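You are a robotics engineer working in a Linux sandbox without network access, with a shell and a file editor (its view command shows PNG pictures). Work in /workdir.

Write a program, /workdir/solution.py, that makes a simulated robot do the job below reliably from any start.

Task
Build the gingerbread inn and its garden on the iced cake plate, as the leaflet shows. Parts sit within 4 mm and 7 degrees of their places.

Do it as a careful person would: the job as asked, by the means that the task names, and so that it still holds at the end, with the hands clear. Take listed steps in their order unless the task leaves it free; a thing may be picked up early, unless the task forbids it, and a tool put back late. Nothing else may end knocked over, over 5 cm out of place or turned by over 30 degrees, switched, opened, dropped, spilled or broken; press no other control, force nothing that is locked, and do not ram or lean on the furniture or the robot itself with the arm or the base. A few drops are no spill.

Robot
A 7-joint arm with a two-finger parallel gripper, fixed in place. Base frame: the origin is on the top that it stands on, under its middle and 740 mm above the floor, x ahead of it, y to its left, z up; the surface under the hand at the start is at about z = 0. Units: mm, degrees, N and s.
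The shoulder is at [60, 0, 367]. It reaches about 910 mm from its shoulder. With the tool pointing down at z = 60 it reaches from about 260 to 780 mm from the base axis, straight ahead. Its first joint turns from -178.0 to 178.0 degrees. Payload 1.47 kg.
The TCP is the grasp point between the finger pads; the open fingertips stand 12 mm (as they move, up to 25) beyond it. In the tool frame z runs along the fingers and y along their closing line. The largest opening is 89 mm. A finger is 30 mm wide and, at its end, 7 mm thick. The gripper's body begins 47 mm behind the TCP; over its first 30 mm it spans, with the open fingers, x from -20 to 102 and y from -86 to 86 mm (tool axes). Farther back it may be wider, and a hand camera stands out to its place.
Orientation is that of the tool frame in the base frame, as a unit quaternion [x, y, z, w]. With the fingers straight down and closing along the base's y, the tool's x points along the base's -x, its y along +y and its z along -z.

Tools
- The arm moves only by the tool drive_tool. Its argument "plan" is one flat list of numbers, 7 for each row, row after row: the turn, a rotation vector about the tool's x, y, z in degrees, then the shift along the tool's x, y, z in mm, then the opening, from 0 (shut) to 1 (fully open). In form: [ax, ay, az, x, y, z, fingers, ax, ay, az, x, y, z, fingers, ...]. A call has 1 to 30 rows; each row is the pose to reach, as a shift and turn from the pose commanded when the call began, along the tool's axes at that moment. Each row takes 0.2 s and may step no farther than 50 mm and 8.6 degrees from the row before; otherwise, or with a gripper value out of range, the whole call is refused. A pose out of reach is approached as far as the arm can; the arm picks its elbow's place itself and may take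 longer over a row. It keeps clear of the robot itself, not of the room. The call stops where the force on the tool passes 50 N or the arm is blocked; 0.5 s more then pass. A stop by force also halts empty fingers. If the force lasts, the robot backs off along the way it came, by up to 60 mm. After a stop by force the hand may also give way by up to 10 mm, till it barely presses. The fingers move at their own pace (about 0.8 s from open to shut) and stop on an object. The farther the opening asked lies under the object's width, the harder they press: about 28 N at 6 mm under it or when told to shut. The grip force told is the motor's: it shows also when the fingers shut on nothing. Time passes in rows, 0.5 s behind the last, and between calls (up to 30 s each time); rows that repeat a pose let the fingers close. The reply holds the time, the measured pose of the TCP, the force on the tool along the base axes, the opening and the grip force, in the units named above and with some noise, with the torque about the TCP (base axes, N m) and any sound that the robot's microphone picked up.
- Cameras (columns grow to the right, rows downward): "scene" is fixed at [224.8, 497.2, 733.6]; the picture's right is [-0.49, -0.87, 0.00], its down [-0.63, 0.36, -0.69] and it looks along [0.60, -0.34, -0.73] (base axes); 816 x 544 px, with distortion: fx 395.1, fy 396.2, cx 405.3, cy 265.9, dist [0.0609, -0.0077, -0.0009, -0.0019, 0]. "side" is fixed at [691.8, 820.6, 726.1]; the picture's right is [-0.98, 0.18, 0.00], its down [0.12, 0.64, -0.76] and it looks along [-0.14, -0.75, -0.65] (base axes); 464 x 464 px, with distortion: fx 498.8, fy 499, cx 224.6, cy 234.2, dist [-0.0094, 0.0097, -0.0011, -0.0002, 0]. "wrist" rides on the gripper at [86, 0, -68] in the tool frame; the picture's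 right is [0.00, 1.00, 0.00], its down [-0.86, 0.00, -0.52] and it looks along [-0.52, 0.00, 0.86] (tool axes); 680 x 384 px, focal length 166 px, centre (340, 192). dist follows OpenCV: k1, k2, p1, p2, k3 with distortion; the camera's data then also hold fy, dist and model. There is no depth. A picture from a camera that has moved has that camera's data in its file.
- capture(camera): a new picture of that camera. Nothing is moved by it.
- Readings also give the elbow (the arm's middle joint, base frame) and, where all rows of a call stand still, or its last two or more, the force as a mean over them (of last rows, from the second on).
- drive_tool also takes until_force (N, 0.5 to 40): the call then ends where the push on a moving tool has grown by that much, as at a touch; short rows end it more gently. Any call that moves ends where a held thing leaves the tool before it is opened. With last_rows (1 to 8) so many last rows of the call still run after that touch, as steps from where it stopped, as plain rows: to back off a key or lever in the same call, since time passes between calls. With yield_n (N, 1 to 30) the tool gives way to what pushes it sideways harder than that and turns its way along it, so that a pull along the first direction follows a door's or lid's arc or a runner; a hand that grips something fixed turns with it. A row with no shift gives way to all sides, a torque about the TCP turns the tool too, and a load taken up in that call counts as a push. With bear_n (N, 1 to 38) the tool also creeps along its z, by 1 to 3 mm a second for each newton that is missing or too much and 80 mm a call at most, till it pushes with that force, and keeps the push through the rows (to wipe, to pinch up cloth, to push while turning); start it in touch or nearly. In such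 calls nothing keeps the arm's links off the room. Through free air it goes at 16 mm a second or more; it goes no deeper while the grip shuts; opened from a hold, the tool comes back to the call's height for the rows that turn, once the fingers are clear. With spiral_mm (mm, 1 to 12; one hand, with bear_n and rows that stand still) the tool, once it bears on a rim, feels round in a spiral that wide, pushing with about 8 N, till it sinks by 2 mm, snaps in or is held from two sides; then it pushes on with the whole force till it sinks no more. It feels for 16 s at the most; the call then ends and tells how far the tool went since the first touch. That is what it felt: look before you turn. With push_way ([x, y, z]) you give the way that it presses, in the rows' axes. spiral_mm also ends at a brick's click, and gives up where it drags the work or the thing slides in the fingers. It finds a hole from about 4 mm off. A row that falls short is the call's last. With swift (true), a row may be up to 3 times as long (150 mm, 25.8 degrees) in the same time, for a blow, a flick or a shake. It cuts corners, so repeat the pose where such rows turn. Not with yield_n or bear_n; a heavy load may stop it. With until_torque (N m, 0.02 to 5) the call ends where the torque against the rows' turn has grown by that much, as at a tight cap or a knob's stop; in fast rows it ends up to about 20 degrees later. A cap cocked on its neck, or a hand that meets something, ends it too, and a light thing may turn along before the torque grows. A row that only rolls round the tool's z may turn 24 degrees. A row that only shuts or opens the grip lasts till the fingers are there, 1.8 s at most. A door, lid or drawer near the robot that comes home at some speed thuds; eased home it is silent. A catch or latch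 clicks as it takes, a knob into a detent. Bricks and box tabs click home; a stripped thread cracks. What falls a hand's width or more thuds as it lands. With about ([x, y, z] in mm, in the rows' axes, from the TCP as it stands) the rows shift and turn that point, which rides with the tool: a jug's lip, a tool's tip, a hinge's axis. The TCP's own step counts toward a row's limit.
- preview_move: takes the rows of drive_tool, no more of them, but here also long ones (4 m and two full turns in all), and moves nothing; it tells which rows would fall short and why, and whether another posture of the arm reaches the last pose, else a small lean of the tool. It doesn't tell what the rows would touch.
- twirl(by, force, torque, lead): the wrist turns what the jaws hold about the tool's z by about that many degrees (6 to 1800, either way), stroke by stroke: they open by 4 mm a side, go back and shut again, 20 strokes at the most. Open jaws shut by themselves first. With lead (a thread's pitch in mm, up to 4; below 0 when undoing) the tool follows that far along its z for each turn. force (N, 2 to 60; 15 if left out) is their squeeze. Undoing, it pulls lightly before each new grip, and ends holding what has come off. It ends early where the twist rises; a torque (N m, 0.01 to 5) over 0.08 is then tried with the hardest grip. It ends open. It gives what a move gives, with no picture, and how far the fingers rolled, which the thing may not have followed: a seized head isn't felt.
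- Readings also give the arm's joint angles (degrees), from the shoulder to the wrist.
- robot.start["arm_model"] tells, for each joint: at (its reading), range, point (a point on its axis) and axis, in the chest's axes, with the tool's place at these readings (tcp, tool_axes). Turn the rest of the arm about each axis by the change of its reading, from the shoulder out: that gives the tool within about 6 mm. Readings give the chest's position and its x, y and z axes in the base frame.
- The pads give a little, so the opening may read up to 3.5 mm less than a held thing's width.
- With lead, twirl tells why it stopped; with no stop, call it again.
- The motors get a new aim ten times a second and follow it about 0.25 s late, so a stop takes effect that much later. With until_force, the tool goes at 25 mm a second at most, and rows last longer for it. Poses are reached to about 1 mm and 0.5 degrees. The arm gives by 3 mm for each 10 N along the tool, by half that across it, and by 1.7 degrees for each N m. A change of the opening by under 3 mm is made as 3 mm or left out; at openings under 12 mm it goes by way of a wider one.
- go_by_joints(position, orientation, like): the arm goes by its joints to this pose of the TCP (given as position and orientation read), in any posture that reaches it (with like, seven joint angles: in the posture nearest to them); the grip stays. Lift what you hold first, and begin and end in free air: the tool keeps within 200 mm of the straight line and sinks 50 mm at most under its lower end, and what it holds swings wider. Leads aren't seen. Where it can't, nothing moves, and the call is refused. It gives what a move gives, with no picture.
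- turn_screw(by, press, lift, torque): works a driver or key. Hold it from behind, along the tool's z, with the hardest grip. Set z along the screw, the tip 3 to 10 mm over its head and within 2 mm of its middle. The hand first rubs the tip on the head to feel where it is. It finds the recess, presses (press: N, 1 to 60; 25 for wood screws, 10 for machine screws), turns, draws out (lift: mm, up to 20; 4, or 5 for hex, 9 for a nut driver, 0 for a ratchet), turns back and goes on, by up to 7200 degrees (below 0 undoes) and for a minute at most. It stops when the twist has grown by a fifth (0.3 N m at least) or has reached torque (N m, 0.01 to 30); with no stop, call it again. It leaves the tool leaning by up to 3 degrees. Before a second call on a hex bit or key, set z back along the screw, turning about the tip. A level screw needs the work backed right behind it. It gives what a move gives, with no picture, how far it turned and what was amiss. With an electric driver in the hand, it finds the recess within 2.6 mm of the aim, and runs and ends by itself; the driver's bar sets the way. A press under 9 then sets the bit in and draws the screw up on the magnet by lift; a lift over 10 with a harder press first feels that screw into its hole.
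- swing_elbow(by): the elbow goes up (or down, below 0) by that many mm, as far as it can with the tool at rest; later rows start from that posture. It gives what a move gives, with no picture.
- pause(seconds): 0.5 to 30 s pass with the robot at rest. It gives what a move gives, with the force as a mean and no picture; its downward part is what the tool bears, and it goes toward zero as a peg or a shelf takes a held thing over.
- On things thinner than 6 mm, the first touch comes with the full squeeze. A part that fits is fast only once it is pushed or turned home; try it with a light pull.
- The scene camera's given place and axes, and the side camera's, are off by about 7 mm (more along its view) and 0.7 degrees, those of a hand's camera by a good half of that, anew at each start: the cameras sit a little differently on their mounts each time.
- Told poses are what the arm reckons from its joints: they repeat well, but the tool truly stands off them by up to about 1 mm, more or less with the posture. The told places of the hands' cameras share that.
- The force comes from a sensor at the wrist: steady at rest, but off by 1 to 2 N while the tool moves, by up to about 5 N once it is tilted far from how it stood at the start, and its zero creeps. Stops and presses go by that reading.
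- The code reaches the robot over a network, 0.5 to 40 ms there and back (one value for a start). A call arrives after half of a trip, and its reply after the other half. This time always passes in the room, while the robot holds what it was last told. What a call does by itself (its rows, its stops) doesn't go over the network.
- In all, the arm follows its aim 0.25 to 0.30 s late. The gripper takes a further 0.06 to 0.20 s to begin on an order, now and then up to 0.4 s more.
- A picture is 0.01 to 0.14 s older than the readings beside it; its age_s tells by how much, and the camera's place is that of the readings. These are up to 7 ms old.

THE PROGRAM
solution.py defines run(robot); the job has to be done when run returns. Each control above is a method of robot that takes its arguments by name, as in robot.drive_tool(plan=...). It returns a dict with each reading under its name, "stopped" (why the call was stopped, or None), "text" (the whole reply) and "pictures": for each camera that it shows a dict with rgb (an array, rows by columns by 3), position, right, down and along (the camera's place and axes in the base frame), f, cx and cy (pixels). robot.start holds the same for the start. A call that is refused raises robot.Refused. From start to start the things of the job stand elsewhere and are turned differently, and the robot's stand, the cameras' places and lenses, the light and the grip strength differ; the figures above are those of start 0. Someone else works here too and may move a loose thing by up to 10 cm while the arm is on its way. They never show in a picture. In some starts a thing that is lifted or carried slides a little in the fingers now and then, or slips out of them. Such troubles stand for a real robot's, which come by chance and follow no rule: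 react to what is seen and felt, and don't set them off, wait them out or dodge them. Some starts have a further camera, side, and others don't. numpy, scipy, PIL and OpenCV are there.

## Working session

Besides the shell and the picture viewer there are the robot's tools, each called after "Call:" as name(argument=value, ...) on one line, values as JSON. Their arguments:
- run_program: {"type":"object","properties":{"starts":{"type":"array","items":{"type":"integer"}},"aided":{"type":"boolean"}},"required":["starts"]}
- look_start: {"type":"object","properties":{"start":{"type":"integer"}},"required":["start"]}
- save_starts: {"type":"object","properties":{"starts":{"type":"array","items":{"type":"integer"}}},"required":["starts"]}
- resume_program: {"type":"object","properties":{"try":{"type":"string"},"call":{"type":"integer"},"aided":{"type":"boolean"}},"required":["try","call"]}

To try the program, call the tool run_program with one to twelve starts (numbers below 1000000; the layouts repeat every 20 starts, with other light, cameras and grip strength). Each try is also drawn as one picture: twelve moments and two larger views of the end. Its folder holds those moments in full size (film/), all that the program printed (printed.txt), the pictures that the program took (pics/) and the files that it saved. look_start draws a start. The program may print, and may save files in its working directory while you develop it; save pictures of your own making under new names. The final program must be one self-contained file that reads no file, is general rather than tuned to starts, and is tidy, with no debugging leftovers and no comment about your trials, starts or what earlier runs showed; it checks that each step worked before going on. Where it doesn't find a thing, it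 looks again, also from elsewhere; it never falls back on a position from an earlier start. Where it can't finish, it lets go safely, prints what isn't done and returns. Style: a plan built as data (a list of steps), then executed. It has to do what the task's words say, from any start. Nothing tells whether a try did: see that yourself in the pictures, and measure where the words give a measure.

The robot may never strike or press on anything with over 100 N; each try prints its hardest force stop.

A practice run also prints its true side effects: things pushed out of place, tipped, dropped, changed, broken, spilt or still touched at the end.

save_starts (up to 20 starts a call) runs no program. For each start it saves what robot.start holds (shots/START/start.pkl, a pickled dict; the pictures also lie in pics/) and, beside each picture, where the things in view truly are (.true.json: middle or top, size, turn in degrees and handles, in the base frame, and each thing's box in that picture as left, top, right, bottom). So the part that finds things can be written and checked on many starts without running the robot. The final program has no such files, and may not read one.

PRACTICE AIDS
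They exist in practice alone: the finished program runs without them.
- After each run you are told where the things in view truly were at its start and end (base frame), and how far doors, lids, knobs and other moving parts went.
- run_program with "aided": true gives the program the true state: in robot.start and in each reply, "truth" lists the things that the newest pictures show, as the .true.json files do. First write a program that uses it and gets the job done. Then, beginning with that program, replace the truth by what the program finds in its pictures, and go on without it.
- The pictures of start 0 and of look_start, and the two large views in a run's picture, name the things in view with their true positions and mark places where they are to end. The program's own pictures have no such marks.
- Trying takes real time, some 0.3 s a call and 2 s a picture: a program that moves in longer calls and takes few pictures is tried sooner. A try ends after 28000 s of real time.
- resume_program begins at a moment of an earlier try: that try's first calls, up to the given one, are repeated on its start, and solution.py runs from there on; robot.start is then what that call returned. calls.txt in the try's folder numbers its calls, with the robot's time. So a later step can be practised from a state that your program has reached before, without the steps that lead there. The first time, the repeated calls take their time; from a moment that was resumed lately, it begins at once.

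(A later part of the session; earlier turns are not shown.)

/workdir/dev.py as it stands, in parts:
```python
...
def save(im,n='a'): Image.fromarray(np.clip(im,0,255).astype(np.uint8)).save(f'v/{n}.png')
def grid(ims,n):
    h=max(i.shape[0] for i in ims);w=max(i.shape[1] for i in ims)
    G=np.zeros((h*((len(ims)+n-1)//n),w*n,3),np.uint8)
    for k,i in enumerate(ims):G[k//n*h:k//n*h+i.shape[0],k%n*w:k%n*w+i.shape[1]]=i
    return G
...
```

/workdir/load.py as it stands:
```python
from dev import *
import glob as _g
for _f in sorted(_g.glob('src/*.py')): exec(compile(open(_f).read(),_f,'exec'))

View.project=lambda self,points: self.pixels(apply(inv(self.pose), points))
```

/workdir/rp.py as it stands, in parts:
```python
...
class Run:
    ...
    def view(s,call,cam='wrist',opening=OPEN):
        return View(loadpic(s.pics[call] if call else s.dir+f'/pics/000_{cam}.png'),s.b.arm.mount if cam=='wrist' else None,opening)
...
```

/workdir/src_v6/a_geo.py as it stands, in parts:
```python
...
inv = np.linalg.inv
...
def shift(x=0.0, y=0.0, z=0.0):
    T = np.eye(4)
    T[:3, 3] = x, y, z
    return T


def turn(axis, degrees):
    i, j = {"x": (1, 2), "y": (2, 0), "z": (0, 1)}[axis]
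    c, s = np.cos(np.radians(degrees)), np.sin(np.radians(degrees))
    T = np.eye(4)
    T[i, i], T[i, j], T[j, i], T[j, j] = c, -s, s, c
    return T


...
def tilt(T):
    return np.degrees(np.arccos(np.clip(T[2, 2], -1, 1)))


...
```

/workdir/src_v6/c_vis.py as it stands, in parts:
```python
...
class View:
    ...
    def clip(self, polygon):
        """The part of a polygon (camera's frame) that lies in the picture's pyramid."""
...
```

View /workdir/v/a.png

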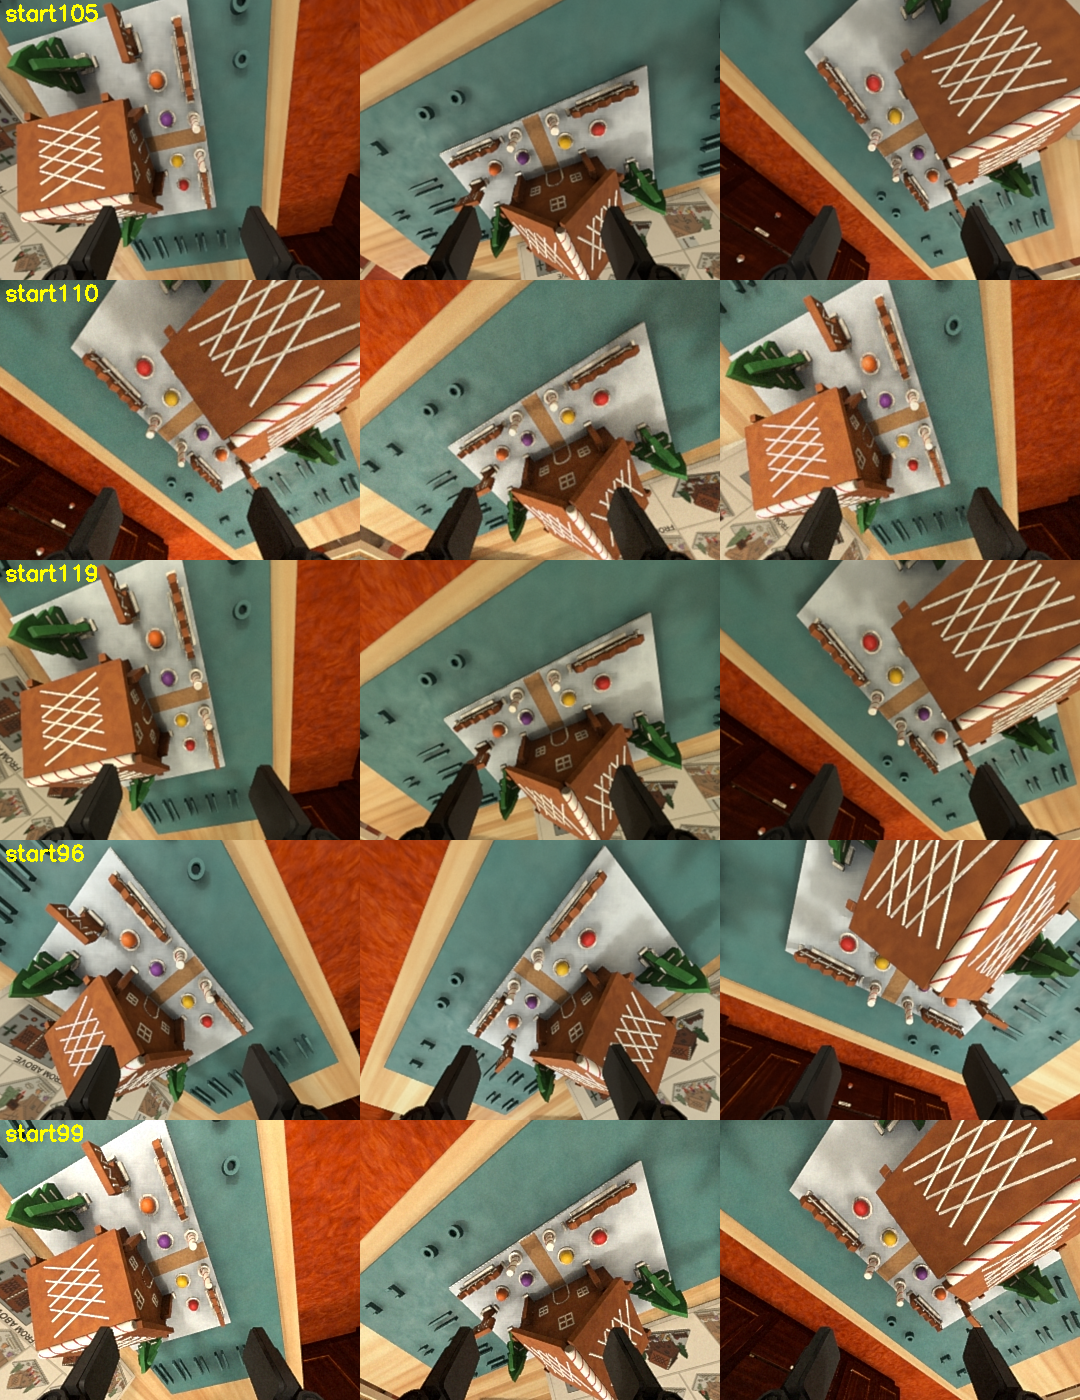

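Call:
run_program(starts=[81,82,83,84,85,86,87,88,89,90,91,92])

```text
start 81: the program ran to its end; ended at 805 s after 428 calls; force stops 0; side effects: none; picture: runs/028_start81/film.png
truly, at the start (base frame, mm): iced cake plate middle [249.0, 438.0, 29.0], turned 96.0 degrees; gingerbread side wall middle [392.0, 171.0, 44.0], turned 96.0 degrees; gingerbread gable middle [185.0, 150.0, 77.0], turned 96.0 degrees; gingerbread roof middle [289.0, 161.0, 62.0], turned 96.0 degrees; split fir biscuit middle [186.0, 658.0, 52.0], turned 96.0 degrees; pointed fir biscuit middle [134.0, 653.0, 60.0], turned 96.0 degrees; gingerbread fence middle [237.0, 673.0, 32.0], turned 96.0 degrees; gingerbread side wall middle [444.0, 177.0, 44.0], turned 96.0 degrees; gingerbread gable middle [237.0, 156.0, 77.0], turned 96.0 degrees; gingerbread roof middle [341.0, 166.0, 62.0], turned 96.0 degrees; split fir biscuit middle [176.0, 758.0, 52.0], turned 96.0 degrees; pointed fir biscuit middle [124.0, 752.0, 60.0], turned 96.0 degrees; gingerbread fence middle [288.0, 679.0, 32.0], turned 96.0 degrees; gingerbread sign middle [240.0, 774.0, 45.0], turned 96.0 degrees; short peppermint stick middle [410.0, 540.0, 44.0], turned 96.0 degrees; short peppermint stick middle [404.0, 595.0, 44.0], turned 96.0 degrees
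truly, at the end (base frame, mm): iced cake plate middle [249.0, 438.0, 29.0], turned 96.0 degrees; gingerbread side wall middle [220.0, 380.0, 60.0], turned 6.0 degrees; gingerbread gable middle [260.0, 439.0, 93.0], turned 96.0 degrees; gingerbread roof middle [219.0, 394.0, 126.0], turned 6.0 degrees; split fir biscuit middle [217.0, 312.0, 68.0], turned 6.0 degrees; pointed fir biscuit middle [192.0, 554.0, 76.0], turned 96.0 degrees; gingerbread fence middle [335.0, 542.0, 48.0], turned 96.0 degrees; gingerbread side wall middle [209.0, 489.0, 60.0], turned -174.0 degrees; gingerbread gable middle [170.0, 430.0, 93.0], turned 96.0 degrees; gingerbread roof middle [211.0, 475.0, 126.0], turned -174.0 degrees; split fir biscuit middle [192.0, 555.0, 68.0], turned 6.0 degrees; pointed fir biscuit middle [217.0, 312.0, 76.0], turned 96.0 degrees; gingerbread fence middle [355.0, 353.0, 48.0], turned 96.0 degrees; gingerbread sign middle [276.0, 571.0, 61.0], turned 96.0 degrees; short peppermint stick middle [348.0, 420.0, 60.0], turned 96.0 degrees; short peppermint stick middle [342.0, 476.0, 60.0], turned 126.0 degrees
With 16 of 20 parts in place: the fence didn't go home.

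start 82: the program ran to its end; ended at 659 s after 359 calls; force stops 0; side effects: none; picture: runs/028_start82/film.png
truly, at the start (base frame, mm): iced cake plate middle [360.0, 350.0, 29.0], turned 91.0 degrees; gingerbread side wall middle [480.0, 72.0, 44.0], turned 91.0 degrees; gingerbread gable middle [272.0, 68.0, 77.0], turned 91.0 degrees; gingerbread roof middle [376.0, 70.0, 62.0], turned 91.0 degrees; split fir biscuit middle [316.0, 574.0, 52.0], turned 91.0 degrees; pointed fir biscuit middle [264.0, 573.0, 60.0], turned 91.0 degrees; gingerbread fence middle [367.0, 585.0, 32.0], turned 91.0 degrees; gingerbread side wall middle [532.0, 72.0, 44.0], turned 91.0 degrees; gingerbread gable middle [324.0, 69.0, 77.0], turned 91.0 degrees; gingerbread roof middle [428.0, 71.0, 62.0], turned 91.0 degrees; split fir biscuit middle [314.0, 674.0, 52.0], turned 91.0 degrees; pointed fir biscuit middle [262.0, 673.0, 60.0], turned 91.0 degrees; gingerbread fence middle [419.0, 586.0, 32.0], turned 91.0 degrees; gingerbread sign middle [380.0, 685.0, 45.0], turned 91.0 degrees; short peppermint stick middle [529.0, 437.0, 44.0], turned 91.0 degrees; short peppermint stick middle [528.0, 492.0, 44.0], turned 91.0 degrees
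truly, at the end (base frame, mm): iced cake plate middle [360.0, 350.0, 29.0], turned 91.0 degrees; gingerbread side wall middle [326.0, 294.0, 60.0], turned 1.0 degrees; gingerbread gable middle [371.0, 349.0, 93.0], turned 91.0 degrees; gingerbread roof middle [326.0, 308.0, 126.0], turned 1.0 degrees; split fir biscuit middle [318.0, 226.0, 68.0], turned 1.0 degrees; pointed fir biscuit middle [317.0, 226.0, 76.0], turned 91.0 degrees; gingerbread fence middle [455.0, 446.0, 48.0], turned 90.0 degrees; gingerbread side wall middle [325.0, 404.0, 60.0], turned 1.0 degrees; gingerbread gable middle [280.0, 348.0, 93.0], turned 91.0 degrees; gingerbread roof middle [325.0, 389.0, 126.0], turned 1.0 degrees; split fir biscuit middle [313.0, 470.0, 68.0], turned 1.0 degrees; pointed fir biscuit middle [312.0, 470.0, 76.0], turned 91.0 degrees; gingerbread fence middle [458.0, 256.0, 48.0], turned 91.0 degrees; gingerbread sign middle [398.0, 478.0, 61.0], turned 91.0 degrees; short peppermint stick middle [457.0, 323.0, 60.0], turned 91.0 degrees; short peppermint stick middle [455.0, 379.0, 60.0], turned 121.0 degrees

start 83: the program ran to its end; ended at 854 s after 443 calls; force stops 0; side effects: none; picture: runs/028_start83/film.png
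truly, at the start (base frame, mm): iced cake plate middle [325.0, -348.0, 29.0], turned 0.0 degrees; gingerbread side wall middle [45.0, -460.0, 44.0], turned 0.0 degrees; gingerbread gable middle [46.0, -252.0, 77.0], turned 0.0 degrees; gingerbread roof middle [45.0, -356.0, 62.0], turned 0.0 degrees; split fir biscuit middle [551.0, -308.0, 52.0], turned 0.0 degrees; pointed fir biscuit middle [551.0, -256.0, 60.0], turned 0.0 degrees; gingerbread fence middle [560.0, -360.0, 32.0], turned 0.0 degrees; gingerbread side wall middle [44.0, -512.0, 44.0], turned 0.0 degrees; gingerbread gable middle [46.0, -304.0, 77.0], turned 0.0 degrees; gingerbread roof middle [45.0, -408.0, 62.0], turned 0.0 degrees; split fir biscuit middle [651.0, -309.0, 52.0], turned 0.0 degrees; pointed fir biscuit middle [651.0, -257.0, 60.0], turned 0.0 degrees; gingerbread fence middle [560.0, -412.0, 32.0], turned 0.0 degrees; gingerbread sign middle [660.0, -375.0, 45.0], turned 0.0 degrees; short peppermint stick middle [409.0, -518.0, 44.0], turned 0.0 degrees; short peppermint stick middle [464.0, -519.0, 44.0], turned 0.0 degrees
truly, at the end (base frame, mm): iced cake plate middle [326.0, -348.0, 29.0], turned 0.0 degrees; gingerbread side wall middle [271.0, -312.0, 60.0], turned -90.0 degrees; gingerbread gable middle [326.0, -358.0, 93.0], turned 179.0 degrees; gingerbread roof middle [285.0, -313.0, 126.0], turned -90.0 degrees; split fir biscuit middle [203.0, -302.0, 68.0], turned -90.0 degrees; pointed fir biscuit middle [203.0, -301.0, 76.0], turned 180.0 degrees; gingerbread fence middle [419.0, -444.0, 48.0], turned 0.0 degrees; gingerbread side wall middle [381.0, -313.0, 60.0], turned -90.0 degrees; gingerbread gable middle [326.0, -267.0, 93.0], turned 180.0 degrees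; gingerbread roof middle [367.0, -313.0, 126.0], turned -90.0 degrees; split fir biscuit middle [449.0, -303.0, 68.0], turned -91.0 degrees; pointed fir biscuit middle [448.0, -304.0, 76.0], turned 0.0 degrees; gingerbread fence middle [230.0, -443.0, 48.0], turned 179.0 degrees; gingerbread sign middle [453.0, -389.0, 61.0], turned -1.0 degrees; short peppermint stick middle [297.0, -444.0, 60.0], turned 30.0 degrees; short peppermint stick middle [352.0, -443.0, 60.0], turned 75.0 degrees
With 2 of 20 parts in place: the gable didn't go home.

start 84: the program ran to its end; ended at 796 s after 426 calls; force stops 0; side effects: none; picture: runs/028_start84/film.png
truly, at the start (base frame, mm): iced cake plate middle [423.0, -309.0, 29.0], turned -7.0 degrees; gingerbread side wall middle [132.0, -390.0, 44.0], turned -7.0 degrees; gingerbread gable middle [156.0, -184.0, 77.0], turned -7.0 degrees; gingerbread roof middle [144.0, -287.0, 62.0], turned -7.0 degrees; split fir biscuit middle [652.0, -295.0, 52.0], turned -7.0 degrees; pointed fir biscuit middle [658.0, -243.0, 60.0], turned -7.0 degrees; gingerbread fence middle [655.0, -348.0, 32.0], turned -7.0 degrees; gingerbread side wall middle [126.0, -442.0, 44.0], turned -7.0 degrees; gingerbread gable middle [150.0, -236.0, 77.0], turned -7.0 degrees; gingerbread roof middle [138.0, -339.0, 62.0], turned -7.0 degrees; split fir biscuit middle [751.0, -307.0, 52.0], turned -7.0 degrees; pointed fir biscuit middle [757.0, -255.0, 60.0], turned -7.0 degrees; gingerbread fence middle [649.0, -399.0, 32.0], turned -7.0 degrees; gingerbread sign middle [753.0, -374.0, 45.0], turned -7.0 degrees; short peppermint stick middle [488.0, -488.0, 44.0], turned -7.0 degrees; short peppermint stick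 middle [542.0, -495.0, 44.0], turned -7.0 degrees
truly, at the end (base frame, mm): iced cake plate middle [423.0, -309.0, 29.0], turned -7.0 degrees; gingerbread side wall middle [372.0, -267.0, 60.0], turned -97.0 degrees; gingerbread gable middle [421.0, -319.0, 93.0], turned -7.0 degrees; gingerbread roof middle [386.0, -269.0, 126.0], turned 83.0 degrees; split fir biscuit middle [307.0, -251.0, 68.0], turned -97.0 degrees; pointed fir biscuit middle [308.0, -250.0, 76.0], turned -7.0 degrees; gingerbread fence middle [507.0, -416.0, 48.0], turned -7.0 degrees; gingerbread side wall middle [481.0, -280.0, 60.0], turned -97.0 degrees; gingerbread gable middle [432.0, -229.0, 93.0], turned -7.0 degrees; gingerbread roof middle [467.0, -279.0, 126.0], turned -97.0 degrees; split fir biscuit middle [551.0, -278.0, 68.0], turned -97.0 degrees; pointed fir biscuit middle [551.0, -278.0, 76.0], turned -7.0 degrees; gingerbread fence middle [317.0, -393.0, 48.0], turned -7.0 degrees; gingerbread sign middle [546.0, -364.0, 61.0], turned -7.0 degrees; short peppermint stick middle [385.0, -401.0, 60.0], turned -7.0 degrees; short peppermint stick middle [440.0, -407.0, 60.0], turned 23.0 degrees
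With 5 of 20 parts in place: the roof didn't go home.

start 85: the program ran to its end; ended at 1793 s after 741 calls; force stops 0; side effects: none; picture: runs/028_start85/film.png
truly, at the start (base frame, mm): iced cake plate middle [579.0, 84.0, 29.0], turned 140.0 degrees; gingerbread side wall middle [867.0, -10.0, 44.0], turned 140.0 degrees; gingerbread gable middle [733.0, -169.0, 77.0], turned 140.0 degrees; gingerbread roof middle [800.0, -89.0, 62.0], turned 140.0 degrees; split fir biscuit middle [381.0, 198.0, 52.0], turned 140.0 degrees; pointed fir biscuit middle [347.0, 158.0, 60.0], turned 140.0 degrees; gingerbread fence middle [407.0, 244.0, 32.0], turned 140.0 degrees; gingerbread side wall middle [901.0, 30.0, 44.0], turned 140.0 degrees; gingerbread gable middle [766.0, -129.0, 77.0], turned 140.0 degrees; gingerbread roof middle [833.0, -50.0, 62.0], turned 140.0 degrees; split fir biscuit middle [305.0, 263.0, 52.0], turned 140.0 degrees; pointed fir biscuit middle [271.0, 223.0, 60.0], turned 140.0 degrees; gingerbread fence middle [441.0, 284.0, 32.0], turned 140.0 degrees; gingerbread sign middle [340.0, 319.0, 45.0], turned 140.0 degrees; short peppermint stick middle [624.0, 268.0, 44.0], turned 140.0 degrees; short peppermint stick middle [582.0, 304.0, 44.0], turned 140.0 degrees
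truly, at the end (base frame, mm): iced cake plate middle [579.0, 84.0, 29.0], turned 140.0 degrees; gingerbread side wall middle [599.0, 21.0, 60.0], turned 50.0 degrees; gingerbread gable middle [586.0, 91.0, 93.0], turned 140.0 degrees; gingerbread roof middle [391.0, 160.0, 42.0], turned -146.0 degrees; split fir biscuit middle [644.0, -30.0, 68.0], turned -130.0 degrees; pointed fir biscuit middle [643.0, -30.0, 76.0], turned -41.0 degrees; gingerbread fence middle [707.0, -148.0, 32.0], turned 139.0 degrees; gingerbread side wall middle [514.0, 93.0, 60.0], turned 50.0 degrees; gingerbread gable middle [527.0, 22.0, 93.0], turned 140.0 degrees; gingerbread roof middle [587.0, 30.0, 126.0], turned -130.0 degrees; split fir biscuit middle [423.0, 156.0, 38.0], turned -128.0 degrees; pointed fir biscuit middle [401.0, 201.0, 33.0], turned -116.0 degrees; gingerbread fence middle [767.0, -129.0, 32.0], turned -40.0 degrees; gingerbread sign middle [340.0, 319.0, 45.0], turned 140.0 degrees; short peppermint stick middle [624.0, 268.0, 44.0], turned 140.0 degrees; short peppermint stick middle [582.0, 304.0, 44.0], turned 140.0 degrees
With 10 of 20 parts in place: the pointed fir doesn't sit at its place.
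With 9 of 20 parts in place: the split fir has left its place.
With 9 of 20 parts in place: the split fir has left the fingers.
With 9 of 20 parts in place: the split fir has left the fingers.
With 8 of 20 parts in place: the ridge has left its place.
With 7 of 20 parts in place: the roof has left its place.
With 7 of 20 parts in place: no roof stood where the fingers could take it.
With 7 of 20 parts in place: no roof stood where the fingers could take it.
With 7 of 20 parts in place: no roof stood where the fingers could take it.
With 7 of 20 parts in place: no roof stood where the fingers could take it.
With 7 of 20 parts in place: no roof stood where the fingers could take it.
With 7 of 20 parts in place: no roof stood where the fingers could take it.
With 7 of 20 parts in place: no roof stood where the fingers could take it.
With 7 of 20 parts in place: no roof stood where the fingers could take it.
Not done: roof (step 4), ridge (step 5), split fir (step 6), pointed fir (step 7), gumdrop (step 8), gumdrop (step 8), gumdrop (step 8), gumdrop (step 8), sign (step 9), fence (step 10), fence (step 10), stick (step 11), stick (step 11)

start 86: the program ran to its end; ended at 1085 s after 543 calls; force stops 0; side effects: none; picture: runs/028_start86/film.png
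truly, at the start (base frame, mm): iced cake plate middle [523.0, 28.0, 29.0], turned 40.0 degrees; gingerbread side wall middle [384.0, -241.0, 44.0], turned 40.0 degrees; gingerbread gable middle [249.0, -82.0, 77.0], turned 40.0 degrees; gingerbread roof middle [316.0, -162.0, 62.0], turned 40.0 degrees; split fir biscuit middle [667.0, 205.0, 52.0], turned 40.0 degrees; pointed fir biscuit middle [634.0, 245.0, 60.0], turned 40.0 degrees; gingerbread fence middle [709.0, 172.0, 32.0], turned 40.0 degrees; gingerbread side wall middle [418.0, -280.0, 44.0], turned 40.0 degrees; gingerbread gable middle [283.0, -122.0, 77.0], turned 40.0 degrees; gingerbread roof middle [350.0, -201.0, 62.0], turned 40.0 degrees; split fir biscuit middle [743.0, 270.0, 52.0], turned 40.0 degrees; pointed fir biscuit middle [710.0, 310.0, 60.0], turned 40.0 degrees; gingerbread fence middle [742.0, 133.0, 32.0], turned 40.0 degrees; gingerbread sign middle [794.0, 226.0, 45.0], turned 40.0 degrees; short peppermint stick middle [697.0, -46.0, 44.0], turned 40.0 degrees; short peppermint stick middle [739.0, -10.0, 44.0], turned 40.0 degrees
truly, at the end (base frame, mm): iced cake plate middle [523.0, 28.0, 29.0], turned 40.0 degrees; gingerbread side wall middle [458.0, 20.0, 60.0], turned -50.0 degrees; gingerbread gable middle [529.0, 20.0, 93.0], turned 40.0 degrees; gingerbread roof middle [469.0, 29.0, 126.0], turned -50.0 degrees; split fir biscuit middle [401.0, -17.0, 68.0], turned -50.0 degrees; pointed fir biscuit middle [587.0, 141.0, 76.0], turned 40.0 degrees; gingerbread fence middle [657.0, 16.0, 48.0], turned 40.0 degrees; gingerbread side wall middle [542.0, 91.0, 60.0], turned -50.0 degrees; gingerbread gable middle [470.0, 90.0, 93.0], turned 40.0 degrees; gingerbread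 roof middle [531.0, 81.0, 126.0], turned -50.0 degrees; split fir biscuit middle [587.0, 142.0, 68.0], turned -50.0 degrees; pointed fir biscuit middle [401.0, -16.0, 76.0], turned 40.0 degrees; gingerbread fence middle [513.0, -107.0, 48.0], turned 40.0 degrees; gingerbread sign middle [646.0, 81.0, 61.0], turned 40.0 degrees; short peppermint stick middle [564.0, -63.0, 60.0], turned 40.0 degrees; short peppermint stick middle [607.0, -27.0, 60.0], turned 71.0 degrees
With 2 of 20 parts in place: the gable didn't go home.
With 8 of 20 parts in place: a part isn't where it was.
With 16 of 20 parts in place: the fence didn't go home.

start 87: the program ran to its end; ended at 703 s after 365 calls; force stops 0; side effects: none; picture: runs/028_start87/film.png
truly, at the start (base frame, mm): iced cake plate middle [510.0, 36.0, 29.0], turned 48.0 degrees; gingerbread side wall middle [407.0, -249.0, 44.0], turned 48.0 degrees; gingerbread gable middle [253.0, -109.0, 77.0], turned 48.0 degrees; gingerbread roof middle [330.0, -179.0, 62.0], turned 48.0 degrees; split fir biscuit middle [631.0, 230.0, 52.0], turned 48.0 degrees; pointed fir biscuit middle [592.0, 265.0, 60.0], turned 48.0 degrees; gingerbread fence middle [676.0, 202.0, 32.0], turned 48.0 degrees; gingerbread side wall middle [446.0, -284.0, 44.0], turned 48.0 degrees; gingerbread gable middle [292.0, -144.0, 77.0], turned 48.0 degrees; gingerbread roof middle [369.0, -214.0, 62.0], turned 48.0 degrees; split fir biscuit middle [698.0, 304.0, 52.0], turned 48.0 degrees; pointed fir biscuit middle [660.0, 339.0, 60.0], turned 48.0 degrees; gingerbread fence middle [715.0, 168.0, 32.0], turned 48.0 degrees; gingerbread sign middle [754.0, 267.0, 45.0], turned 48.0 degrees; short peppermint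 stick middle [693.0, -15.0, 44.0], turned 48.0 degrees; short peppermint stick middle [730.0, 25.0, 44.0], turned 48.0 degrees
truly, at the end (base frame, mm): iced cake plate middle [510.0, 36.0, 29.0], turned 48.0 degrees; gingerbread side wall middle [447.0, 19.0, 60.0], turned -42.0 degrees; gingerbread gable middle [517.0, 29.0, 93.0], turned 48.0 degrees; gingerbread roof middle [457.0, 28.0, 126.0], turned 138.0 degrees; split fir biscuit middle [395.0, -24.0, 68.0], turned -42.0 degrees; pointed fir biscuit middle [559.0, 157.0, 76.0], turned 48.0 degrees; gingerbread fence middle [644.0, 42.0, 48.0], turned 48.0 degrees; gingerbread side wall middle [521.0, 100.0, 60.0], turned -42.0 degrees; gingerbread gable middle [450.0, 89.0, 93.0], turned 48.0 degrees; gingerbread roof middle [511.0, 89.0, 126.0], turned 138.0 degrees; split fir biscuit middle [559.0, 157.0, 68.0], turned -43.0 degrees; pointed fir biscuit middle [395.0, -24.0, 76.0], turned 48.0 degrees; gingerbread fence middle [518.0, -99.0, 48.0], turned 48.0 degrees; gingerbread sign middle [625.0, 104.0, 61.0], turned 48.0 degrees; short peppermint stick middle [563.0, -49.0, 60.0], turned 48.0 degrees; short peppermint stick middle [600.0, -8.0, 60.0], turned 78.0 degrees

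start 88: the program ran to its end; ended at 686 s after 360 calls; force stops 0; side effects: none; picture: runs/028_start88/film.png
truly, at the start (base frame, mm): iced cake plate middle [285.0, -408.0, 29.0], turned 2.0 degrees; gingerbread side wall middle [8.0, -530.0, 44.0], turned 2.0 degrees; gingerbread gable middle [3.0, -322.0, 77.0], turned 2.0 degrees; gingerbread roof middle [5.0, -426.0, 62.0], turned 2.0 degrees; split fir biscuit middle [509.0, -361.0, 52.0], turned 2.0 degrees; pointed fir biscuit middle [507.0, -309.0, 60.0], turned 2.0 degrees; gingerbread fence middle [520.0, -413.0, 32.0], turned 2.0 degrees; gingerbread side wall middle [9.0, -582.0, 44.0], turned 2.0 degrees; gingerbread gable middle [4.0, -374.0, 77.0], turned 2.0 degrees; gingerbread roof middle [7.0, -478.0, 62.0], turned 2.0 degrees; split fir biscuit middle [609.0, -358.0, 52.0], turned 2.0 degrees; pointed fir biscuit middle [607.0, -306.0, 60.0], turned 2.0 degrees; gingerbread fence middle [522.0, -465.0, 32.0], turned 2.0 degrees; gingerbread sign middle [621.0, -424.0, 45.0], turned 2.0 degrees; short peppermint stick middle [374.0, -575.0, 44.0], turned 2.0 degrees; short peppermint stick middle [429.0, -574.0, 44.0], turned 2.0 degrees
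truly, at the end (base frame, mm): iced cake plate middle [285.0, -408.0, 29.0], turned 2.0 degrees; gingerbread side wall middle [229.0, -374.0, 60.0], turned -88.0 degrees; gingerbread gable middle [286.0, -417.0, 93.0], turned 1.0 degrees; gingerbread roof middle [244.0, -375.0, 126.0], turned 91.0 degrees; split fir biscuit middle [162.0, -366.0, 68.0], turned -89.0 degrees; pointed fir biscuit middle [162.0, -367.0, 76.0], turned 1.0 degrees; gingerbread fence middle [381.0, -501.0, 48.0], turned 2.0 degrees; gingerbread side wall middle [339.0, -371.0, 60.0], turned -88.0 degrees; gingerbread gable middle [283.0, -327.0, 93.0], turned 1.0 degrees; gingerbread roof middle [325.0, -371.0, 126.0], turned 91.0 degrees; split fir biscuit middle [406.0, -359.0, 68.0], turned -89.0 degrees; pointed fir biscuit middle [406.0, -359.0, 76.0], turned 1.0 degrees; gingerbread fence middle [193.0, -506.0, 48.0], turned -179.0 degrees; gingerbread sign middle [414.0, -444.0, 61.0], turned 2.0 degrees; short peppermint stick middle [259.0, -505.0, 60.0], turned 32.0 degrees; short peppermint stick middle [315.0, -503.0, 60.0], turned 76.0 degrees

start 89: the program ran to its end; ended at 682 s after 360 calls; force stops 0; side effects: none; picture: runs/028_start89/film.png
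truly, at the start (base frame, mm): iced cake plate middle [401.0, -337.0, 29.0], turned 3.0 degrees; gingerbread side wall middle [128.0, -469.0, 44.0], turned 3.0 degrees; gingerbread gable middle [116.0, -261.0, 77.0], turned 3.0 degrees; gingerbread roof middle [122.0, -365.0, 62.0], turned 3.0 degrees; split fir biscuit middle [623.0, -283.0, 52.0], turned 3.0 degrees; pointed fir biscuit middle [620.0, -231.0, 60.0], turned 3.0 degrees; gingerbread fence middle [636.0, -335.0, 32.0], turned 3.0 degrees; gingerbread side wall middle [131.0, -521.0, 44.0], turned 3.0 degrees; gingerbread gable middle [119.0, -313.0, 77.0], turned 3.0 degrees; gingerbread roof middle [125.0, -417.0, 62.0], turned 3.0 degrees; split fir biscuit middle [723.0, -277.0, 52.0], turned 3.0 degrees; pointed fir biscuit middle [720.0, -225.0, 60.0], turned 3.0 degrees; gingerbread fence middle [639.0, -386.0, 32.0], turned 3.0 degrees; gingerbread sign middle [737.0, -343.0, 45.0], turned 3.0 degrees; short peppermint stick middle [496.0, -502.0, 44.0], turned 3.0 degrees; short peppermint stick middle [551.0, -499.0, 44.0], turned 3.0 degrees
truly, at the end (base frame, mm): iced cake plate middle [401.0, -337.0, 29.0], turned 3.0 degrees; gingerbread side wall middle [344.0, -305.0, 60.0], turned -87.0 degrees; gingerbread gable middle [401.0, -347.0, 93.0], turned -177.0 degrees; gingerbread roof middle [357.0, -305.0, 126.0], turned 93.0 degrees; split fir biscuit middle [276.0, -300.0, 68.0], turned -87.0 degrees; pointed fir biscuit middle [275.0, -300.0, 76.0], turned 3.0 degrees; gingerbread fence middle [501.0, -427.0, 48.0], turned 3.0 degrees; gingerbread side wall middle [454.0, -299.0, 60.0], turned -87.0 degrees; gingerbread gable middle [395.0, -257.0, 93.0], turned 3.0 degrees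; gingerbread roof middle [439.0, -300.0, 126.0], turned 93.0 degrees; split fir biscuit middle [520.0, -285.0, 68.0], turned -87.0 degrees; pointed fir biscuit middle [520.0, -285.0, 76.0], turned 3.0 degrees; gingerbread fence middle [311.0, -439.0, 48.0], turned 4.0 degrees; gingerbread sign middle [531.0, -370.0, 61.0], turned 3.0 degrees; short peppermint stick middle [378.0, -435.0, 60.0], turned 34.0 degrees; short peppermint stick middle [434.0, -431.0, 60.0], turned 63.0 degrees

start 90: the program ran to its end; ended at 696 s after 362 calls; force stops 0; side effects: none; picture: runs/028_start90/film.png
truly, at the start (base frame, mm): iced cake plate middle [552.0, -10.0, 29.0], turned 138.0 degrees; gingerbread side wall middle [836.0, -113.0, 44.0], turned 138.0 degrees; gingerbread gable middle [696.0, -267.0, 77.0], turned 138.0 degrees; gingerbread roof middle [766.0, -190.0, 62.0], turned 138.0 degrees; split fir biscuit middle [358.0, 111.0, 52.0], turned 138.0 degrees; pointed fir biscuit middle [323.0, 73.0, 60.0], turned 138.0 degrees; gingerbread fence middle [386.0, 156.0, 32.0], turned 138.0 degrees; gingerbread side wall middle [871.0, -75.0, 44.0], turned 138.0 degrees; gingerbread gable middle [731.0, -229.0, 77.0], turned 138.0 degrees; gingerbread roof middle [801.0, -152.0, 62.0], turned 138.0 degrees; split fir biscuit middle [284.0, 178.0, 52.0], turned 138.0 degrees; pointed fir biscuit middle [249.0, 140.0, 60.0], turned 138.0 degrees; gingerbread fence middle [421.0, 195.0, 32.0], turned 138.0 degrees; gingerbread sign middle [321.0, 234.0, 45.0], turned 138.0 degrees; short peppermint stick middle [603.0, 173.0, 44.0], turned 138.0 degrees; short peppermint stick middle [563.0, 210.0, 44.0], turned 138.0 degrees
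truly, at the end (base frame, mm): iced cake plate middle [552.0, -10.0, 29.0], turned 138.0 degrees; gingerbread side wall middle [569.0, -72.0, 60.0], turned -132.0 degrees; gingerbread gable middle [559.0, -2.0, 93.0], turned 138.0 degrees; gingerbread roof middle [499.0, -8.0, 126.0], turned -132.0 degrees; split fir biscuit middle [612.0, -126.0, 68.0], turned -132.0 degrees; pointed fir biscuit middle [612.0, -126.0, 76.0], turned 137.0 degrees; gingerbread fence middle [546.0, 125.0, 48.0], turned 138.0 degrees; gingerbread side wall middle [487.0, 1.0, 60.0], turned 48.0 degrees; gingerbread gable middle [499.0, -69.0, 93.0], turned 138.0 degrees; gingerbread roof middle [559.0, -63.0, 126.0], turned -132.0 degrees; split fir biscuit middle [431.0, 39.0, 68.0], turned -132.0 degrees; pointed fir biscuit middle [432.0, 39.0, 76.0], turned 138.0 degrees; gingerbread fence middle [687.0, -4.0, 48.0], turned -42.0 degrees; gingerbread sign middle [484.0, 106.0, 61.0], turned -42.0 degrees; short peppermint stick middle [637.0, 42.0, 60.0], turned -177.0 degrees; short peppermint stick middle [595.0, 80.0, 60.0], turned -147.0 degrees

start 91: the program ran to its end; ended at 742 s after 382 calls; force stops 0; side effects: none; picture: runs/028_start91/film.png
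truly, at the start (base frame, mm): iced cake plate middle [377.0, 350.0, 29.0], turned 93.0 degrees; gingerbread side wall middle [508.0, 77.0, 44.0], turned 93.0 degrees; gingerbread gable middle [300.0, 66.0, 77.0], turned 93.0 degrees; gingerbread roof middle [404.0, 71.0, 62.0], turned 93.0 degrees; split fir biscuit middle [323.0, 573.0, 52.0], turned 93.0 degrees; pointed fir biscuit middle [271.0, 570.0, 60.0], turned 93.0 degrees; gingerbread fence middle [375.0, 586.0, 32.0], turned 93.0 degrees; gingerbread side wall middle [560.0, 80.0, 44.0], turned 93.0 degrees; gingerbread gable middle [352.0, 68.0, 77.0], turned 93.0 degrees; gingerbread roof middle [456.0, 74.0, 62.0], turned 93.0 degrees; split fir biscuit middle [318.0, 673.0, 52.0], turned 93.0 degrees; pointed fir biscuit middle [266.0, 670.0, 60.0], turned 93.0 degrees; gingerbread fence middle [427.0, 589.0, 32.0], turned 93.0 degrees; gingerbread sign middle [383.0, 686.0, 45.0], turned 93.0 degrees; short peppermint stick middle [542.0, 445.0, 44.0], turned 93.0 degrees; short peppermint stick middle [539.0, 500.0, 44.0], turned 93.0 degrees
truly, at the end (base frame, mm): iced cake plate middle [377.0, 350.0, 29.0], turned 93.0 degrees; gingerbread side wall middle [344.0, 294.0, 60.0], turned 3.0 degrees; gingerbread gable middle [387.0, 351.0, 93.0], turned -87.0 degrees; gingerbread roof middle [344.0, 308.0, 126.0], turned 4.0 degrees; split fir biscuit middle [339.0, 226.0, 68.0], turned 3.0 degrees; pointed fir biscuit middle [339.0, 225.0, 76.0], turned 93.0 degrees; gingerbread fence middle [468.0, 450.0, 48.0], turned 93.0 degrees; gingerbread side wall middle [338.0, 404.0, 60.0], turned 4.0 degrees; gingerbread gable middle [296.0, 346.0, 93.0], turned 93.0 degrees; gingerbread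 roof middle [339.0, 389.0, 126.0], turned -176.0 degrees; split fir biscuit middle [325.0, 470.0, 68.0], turned 3.0 degrees; pointed fir biscuit middle [325.0, 469.0, 76.0], turned 93.0 degrees; gingerbread fence middle [478.0, 261.0, 48.0], turned 93.0 degrees; gingerbread sign middle [409.0, 481.0, 61.0], turned 93.0 degrees; short peppermint stick middle [474.0, 328.0, 60.0], turned 123.0 degrees; short peppermint stick middle [471.0, 383.0, 60.0], turned 138.0 degrees
With 13 of 20 parts in place: a part isn't where it was.

start 92: the program ran to its end; ended at 689 s after 362 calls; force stops 0; side effects: none; picture: runs/028_start92/film.png
truly, at the start (base frame, mm): iced cake plate middle [559.0, 9.0, 29.0], turned 140.0 degrees; gingerbread side wall middle [847.0, -81.0, 44.0], turned 140.0 degrees; gingerbread gable middle [714.0, -241.0, 77.0], turned 140.0 degrees; gingerbread roof middle [781.0, -161.0, 62.0], turned 140.0 degrees; split fir biscuit middle [359.0, 122.0, 52.0], turned 140.0 degrees; pointed fir biscuit middle [326.0, 82.0, 60.0], turned 140.0 degrees; gingerbread fence middle [385.0, 168.0, 32.0], turned 140.0 degrees; gingerbread side wall middle [881.0, -41.0, 44.0], turned 140.0 degrees; gingerbread gable middle [748.0, -201.0, 77.0], turned 140.0 degrees; gingerbread roof middle [814.0, -121.0, 62.0], turned 140.0 degrees; split fir biscuit middle [282.0, 185.0, 52.0], turned 140.0 degrees; pointed fir biscuit middle [249.0, 145.0, 60.0], turned 140.0 degrees; gingerbread fence middle [418.0, 208.0, 32.0], turned 140.0 degrees; gingerbread sign middle [317.0, 243.0, 45.0], turned 140.0 degrees; short peppermint stick middle [602.0, 194.0, 44.0], turned 140.0 degrees; short peppermint stick middle [560.0, 229.0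, 44.0], turned 140.0 degrees
truly, at the end (base frame, mm): iced cake plate middle [559.0, 9.0, 29.0], turned 140.0 degrees; gingerbread side wall middle [579.0, -53.0, 60.0], turned -130.0 degrees; gingerbread gable middle [566.0, 16.0, 93.0], turned 141.0 degrees; gingerbread roof middle [505.0, 7.0, 126.0], turned -130.0 degrees; split fir biscuit middle [624.0, -104.0, 68.0], turned -130.0 degrees; pointed fir biscuit middle [624.0, -104.0, 76.0], turned 141.0 degrees; gingerbread fence middle [546.0, 144.0, 48.0], turned 140.0 degrees; gingerbread side wall middle [494.0, 17.0, 60.0], turned 50.0 degrees; gingerbread gable middle [508.0, -53.0, 93.0], turned 140.0 degrees; gingerbread roof middle [567.0, -46.0, 126.0], turned -130.0 degrees; split fir biscuit middle [436.0, 52.0, 68.0], turned -130.0 degrees; pointed fir biscuit middle [435.0, 53.0, 76.0], turned 141.0 degrees; gingerbread fence middle [693.0, 21.0, 48.0], turned -40.0 degrees; gingerbread sign middle [487.0, 121.0, 61.0], turned -40.0 degrees; short peppermint stick middle [642.0, 65.0, 60.0], turned -175.0 degrees; short peppermint stick middle [598.0, 100.0, 60.0], turned -144.0 degrees
```

```bash
cd /workdir && export OMP_NUM_THREADS=1; python3 - <<'E'
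from rp import *
np.set_printoptions(precision=0,suppress=True,linewidth=200)
R=Run('028_start85');P=shift(579,84,0)@turn('z',140)
T={int(l.split()[0]):l.split()[1] for l in open(R.dir+'/calls.txt')}
out=[]
for c in R.pics:
    if 165<c<420:
        v=R.view(c);L=inv(P)@v.carrier.pose;out.append(f"{c} t{T[c]} {L[:3,3]} l{180-tilt(L):.0f}")
for i in range(0,len(out),4): print(' | '.join(out[i:i+4]))
E
grep -n "def save\|def grid" -A6 dev.py
```

```text
169 t328.8 [122.  45. 162.] l0 | 171 t342.3 [204.  92. 156.] l0 | 182 t363.6 [-102.   47.  211.] l0 | 184 t365.5 [-103.   46.  190.] l0
190 t378.8 [-103.   46.  164.] l0 | 192 t386.2 [346.  91. 155.] l0 | 204 t403.7 [143.  44. 212.] l0 | 206 t405.6 [142.  45. 190.] l0
222 t433.2 [142.  45. 173.] l1 | 224 t437.0 [121.  45. 170.] l0 | 226 t442.1 [121.  45. 170.] l0 | 228 t447.2 [121.  45. 171.] l0
230 t450.4 [121.  44. 185.] l0 | 232 t455.5 [121.  45. 184.] l0 | 234 t460.6 [122.  45. 185.] l0 | 236 t466.3 [212.  24. 100.] l0
238 t471.4 [211.  24.  90.] l0 | 240 t478.2 [211.  23. 101.] l0 | 242 t484.3 [ -1. -70. 211.] l0 | 244 t489.4 [ -1. -70. 200.] l0
246 t494.5 [ -1. -70. 200.] l0 | 248 t499.0 [122.  44. 160.] l0 | 250 t504.1 [122.  44. 159.] l0 | 252 t509.2 [122.  45. 150.] l0
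254 t512.6 [122.  45. 185.] l0 | 256 t517.7 [122.  44. 185.] l0 | 258 t522.8 [121.  44. 185.] l0 | 260 t528.2 [ 93.  45. 172.] l0
262 t533.3 [ 93.  44. 182.] l0 | 264 t538.4 [ 93.  44. 173.] l0 | 266 t544.5 [ -1. -70. 210.] l0 | 268 t549.6 [ -1. -70. 200.] l0
270 t554.7 [ -2. -70. 200.] l0 | 273 t594.7 [131.  45. 121.] l1 | 366 t700.1 [ 305. -189.  185.] l0 | 368 t705.1 [ 305. -189.  185.] l0
370 t710.3 [ 305. -189.  185.] l0 | 372 t713.2 [ 298. -172.  184.] l0 | 374 t718.3 [ 298. -172.  185.] l0 | 376 t723.4 [ 298. -173.  185.] l0
378 t727.6 [299.  48. 185.] l0 | 380 t732.7 [299.  47. 185.] l0 | 382 t737.8 [300.  47. 185.] l0 | 384 t744.0 [ 94.  45. 172.] l0
387 t754.8 [ 94.  44. 181.] l0 | 389 t760.0 [ 94.  44. 182.] l0 | 391 t765.9 [ -1. -70. 200.] l0 | 393 t771.0 [ -1. -70. 200.] l0
395 t776.1 [ -1. -70. 210.] l0 | 397 t809.5 [120.  45. 126.] l24
34:def save(im,n='a'): Image.fromarray(np.clip(im,0,255).astype(np.uint8)).save(f'v/{n}.png')
35:def grid(ims,n):
36-    h=max(i.shape[0] for i in ims);w=max(i.shape[1] for i in ims)
37-    G=np.zeros((h*((len(ims)+n-1)//n),w*n,3),np.uint8)
38-    for k,i in enumerate(ims):G[k//n*h:k//n*h+i.shape[0],k%n*w:k%n*w+i.shape[1]]=i
39-    return G
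40-def og(c,o,u,v,w,h,res,step=10,T=np.eye(4),gain=1.):
41-    im=np.clip(ortho(c,T,o,u,v,w,h,res)*float(gain),0,255).astype(np.uint8)
```

View /workdir/runs/028_start85/film.png

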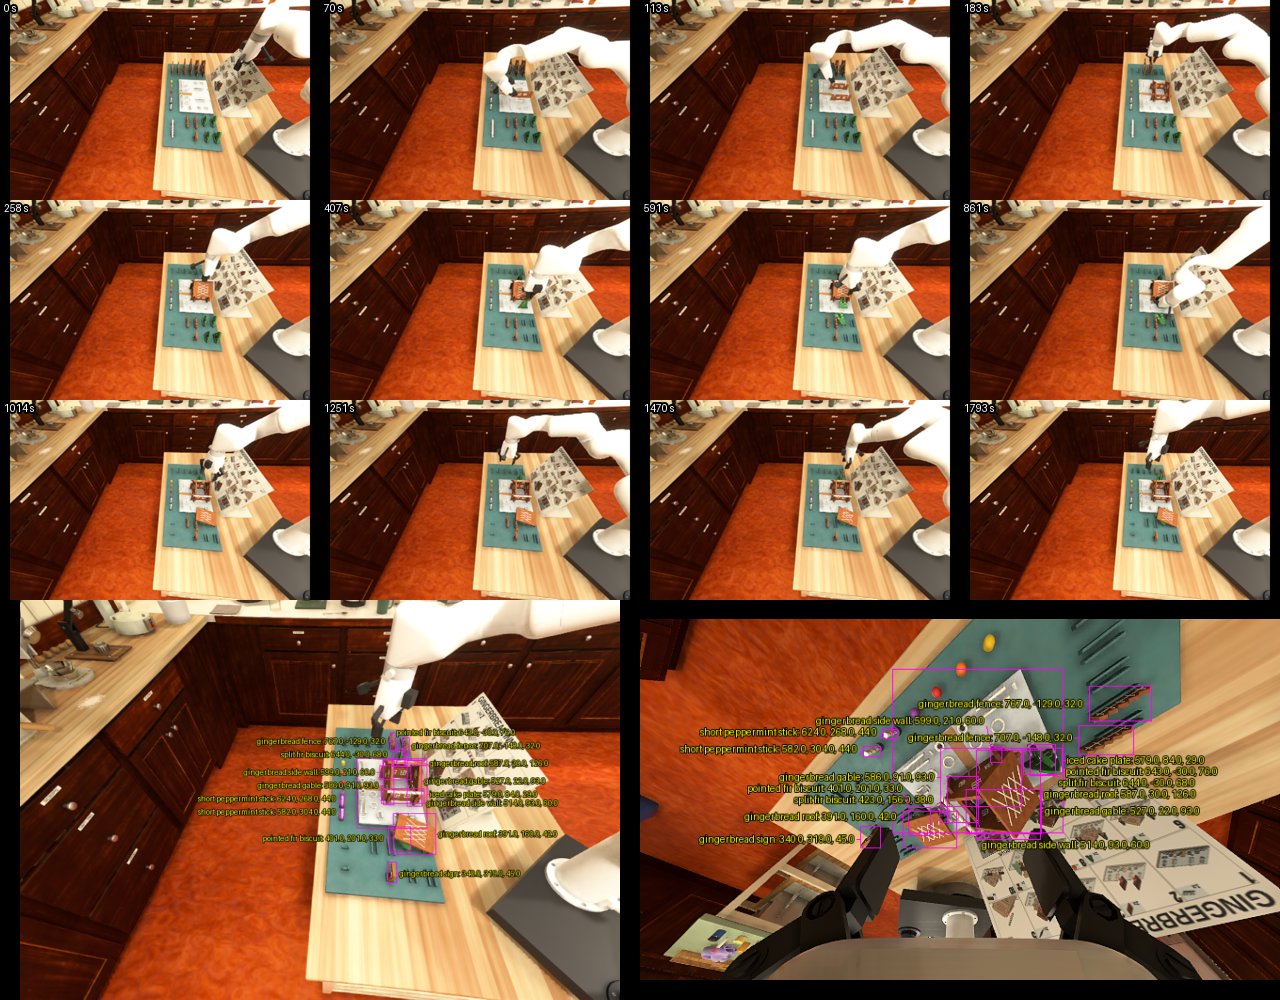

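```bash
cd /workdir && export OMP_NUM_THREADS=1; sed -n 182,222p runs/028_start85/calls.txt | awk '{printf "%s:%s ", $1,$2}'; python3 - <<'E'
from rp import *
R=Run('028_start85');ims=[]
for c in (182,184,190,192,204,206,222,224,226,228,273,397):
    im=cv2.resize(R.view(c).rgb[60:300,200:480],None,fx=1.7,fy=1.7,interpolation=cv2.INTER_CUBIC).clip(0,255).astype(np.uint8);cv2.putText(im,str(c),(5,20),0,.7,(255,255,0),2);ims.append(im)
save(grid(ims,4))
E
```

```text
182:363.6 183:365.5 184:365.5 185:366.9 186:369.6 187:374.8 188:376.4 189:378.8 190:378.8 191:386.2 192:386.2 193:387.6 194:390.8 195:392.0 196:393.2 197:394.1 198:395.1 199:396.1 200:397.1 201:398.1 202:400.0 203:403.7 204:403.7 205:405.6 206:405.6 207:406.9 208:409.7 209:412.5 210:414.6 211:417.2 212:418.6 213:419.7 214:421.0 215:422.7 216:424.1 217:425.8 218:427.1 219:429.2 220:430.8 221:433.1 222:433.2 
```

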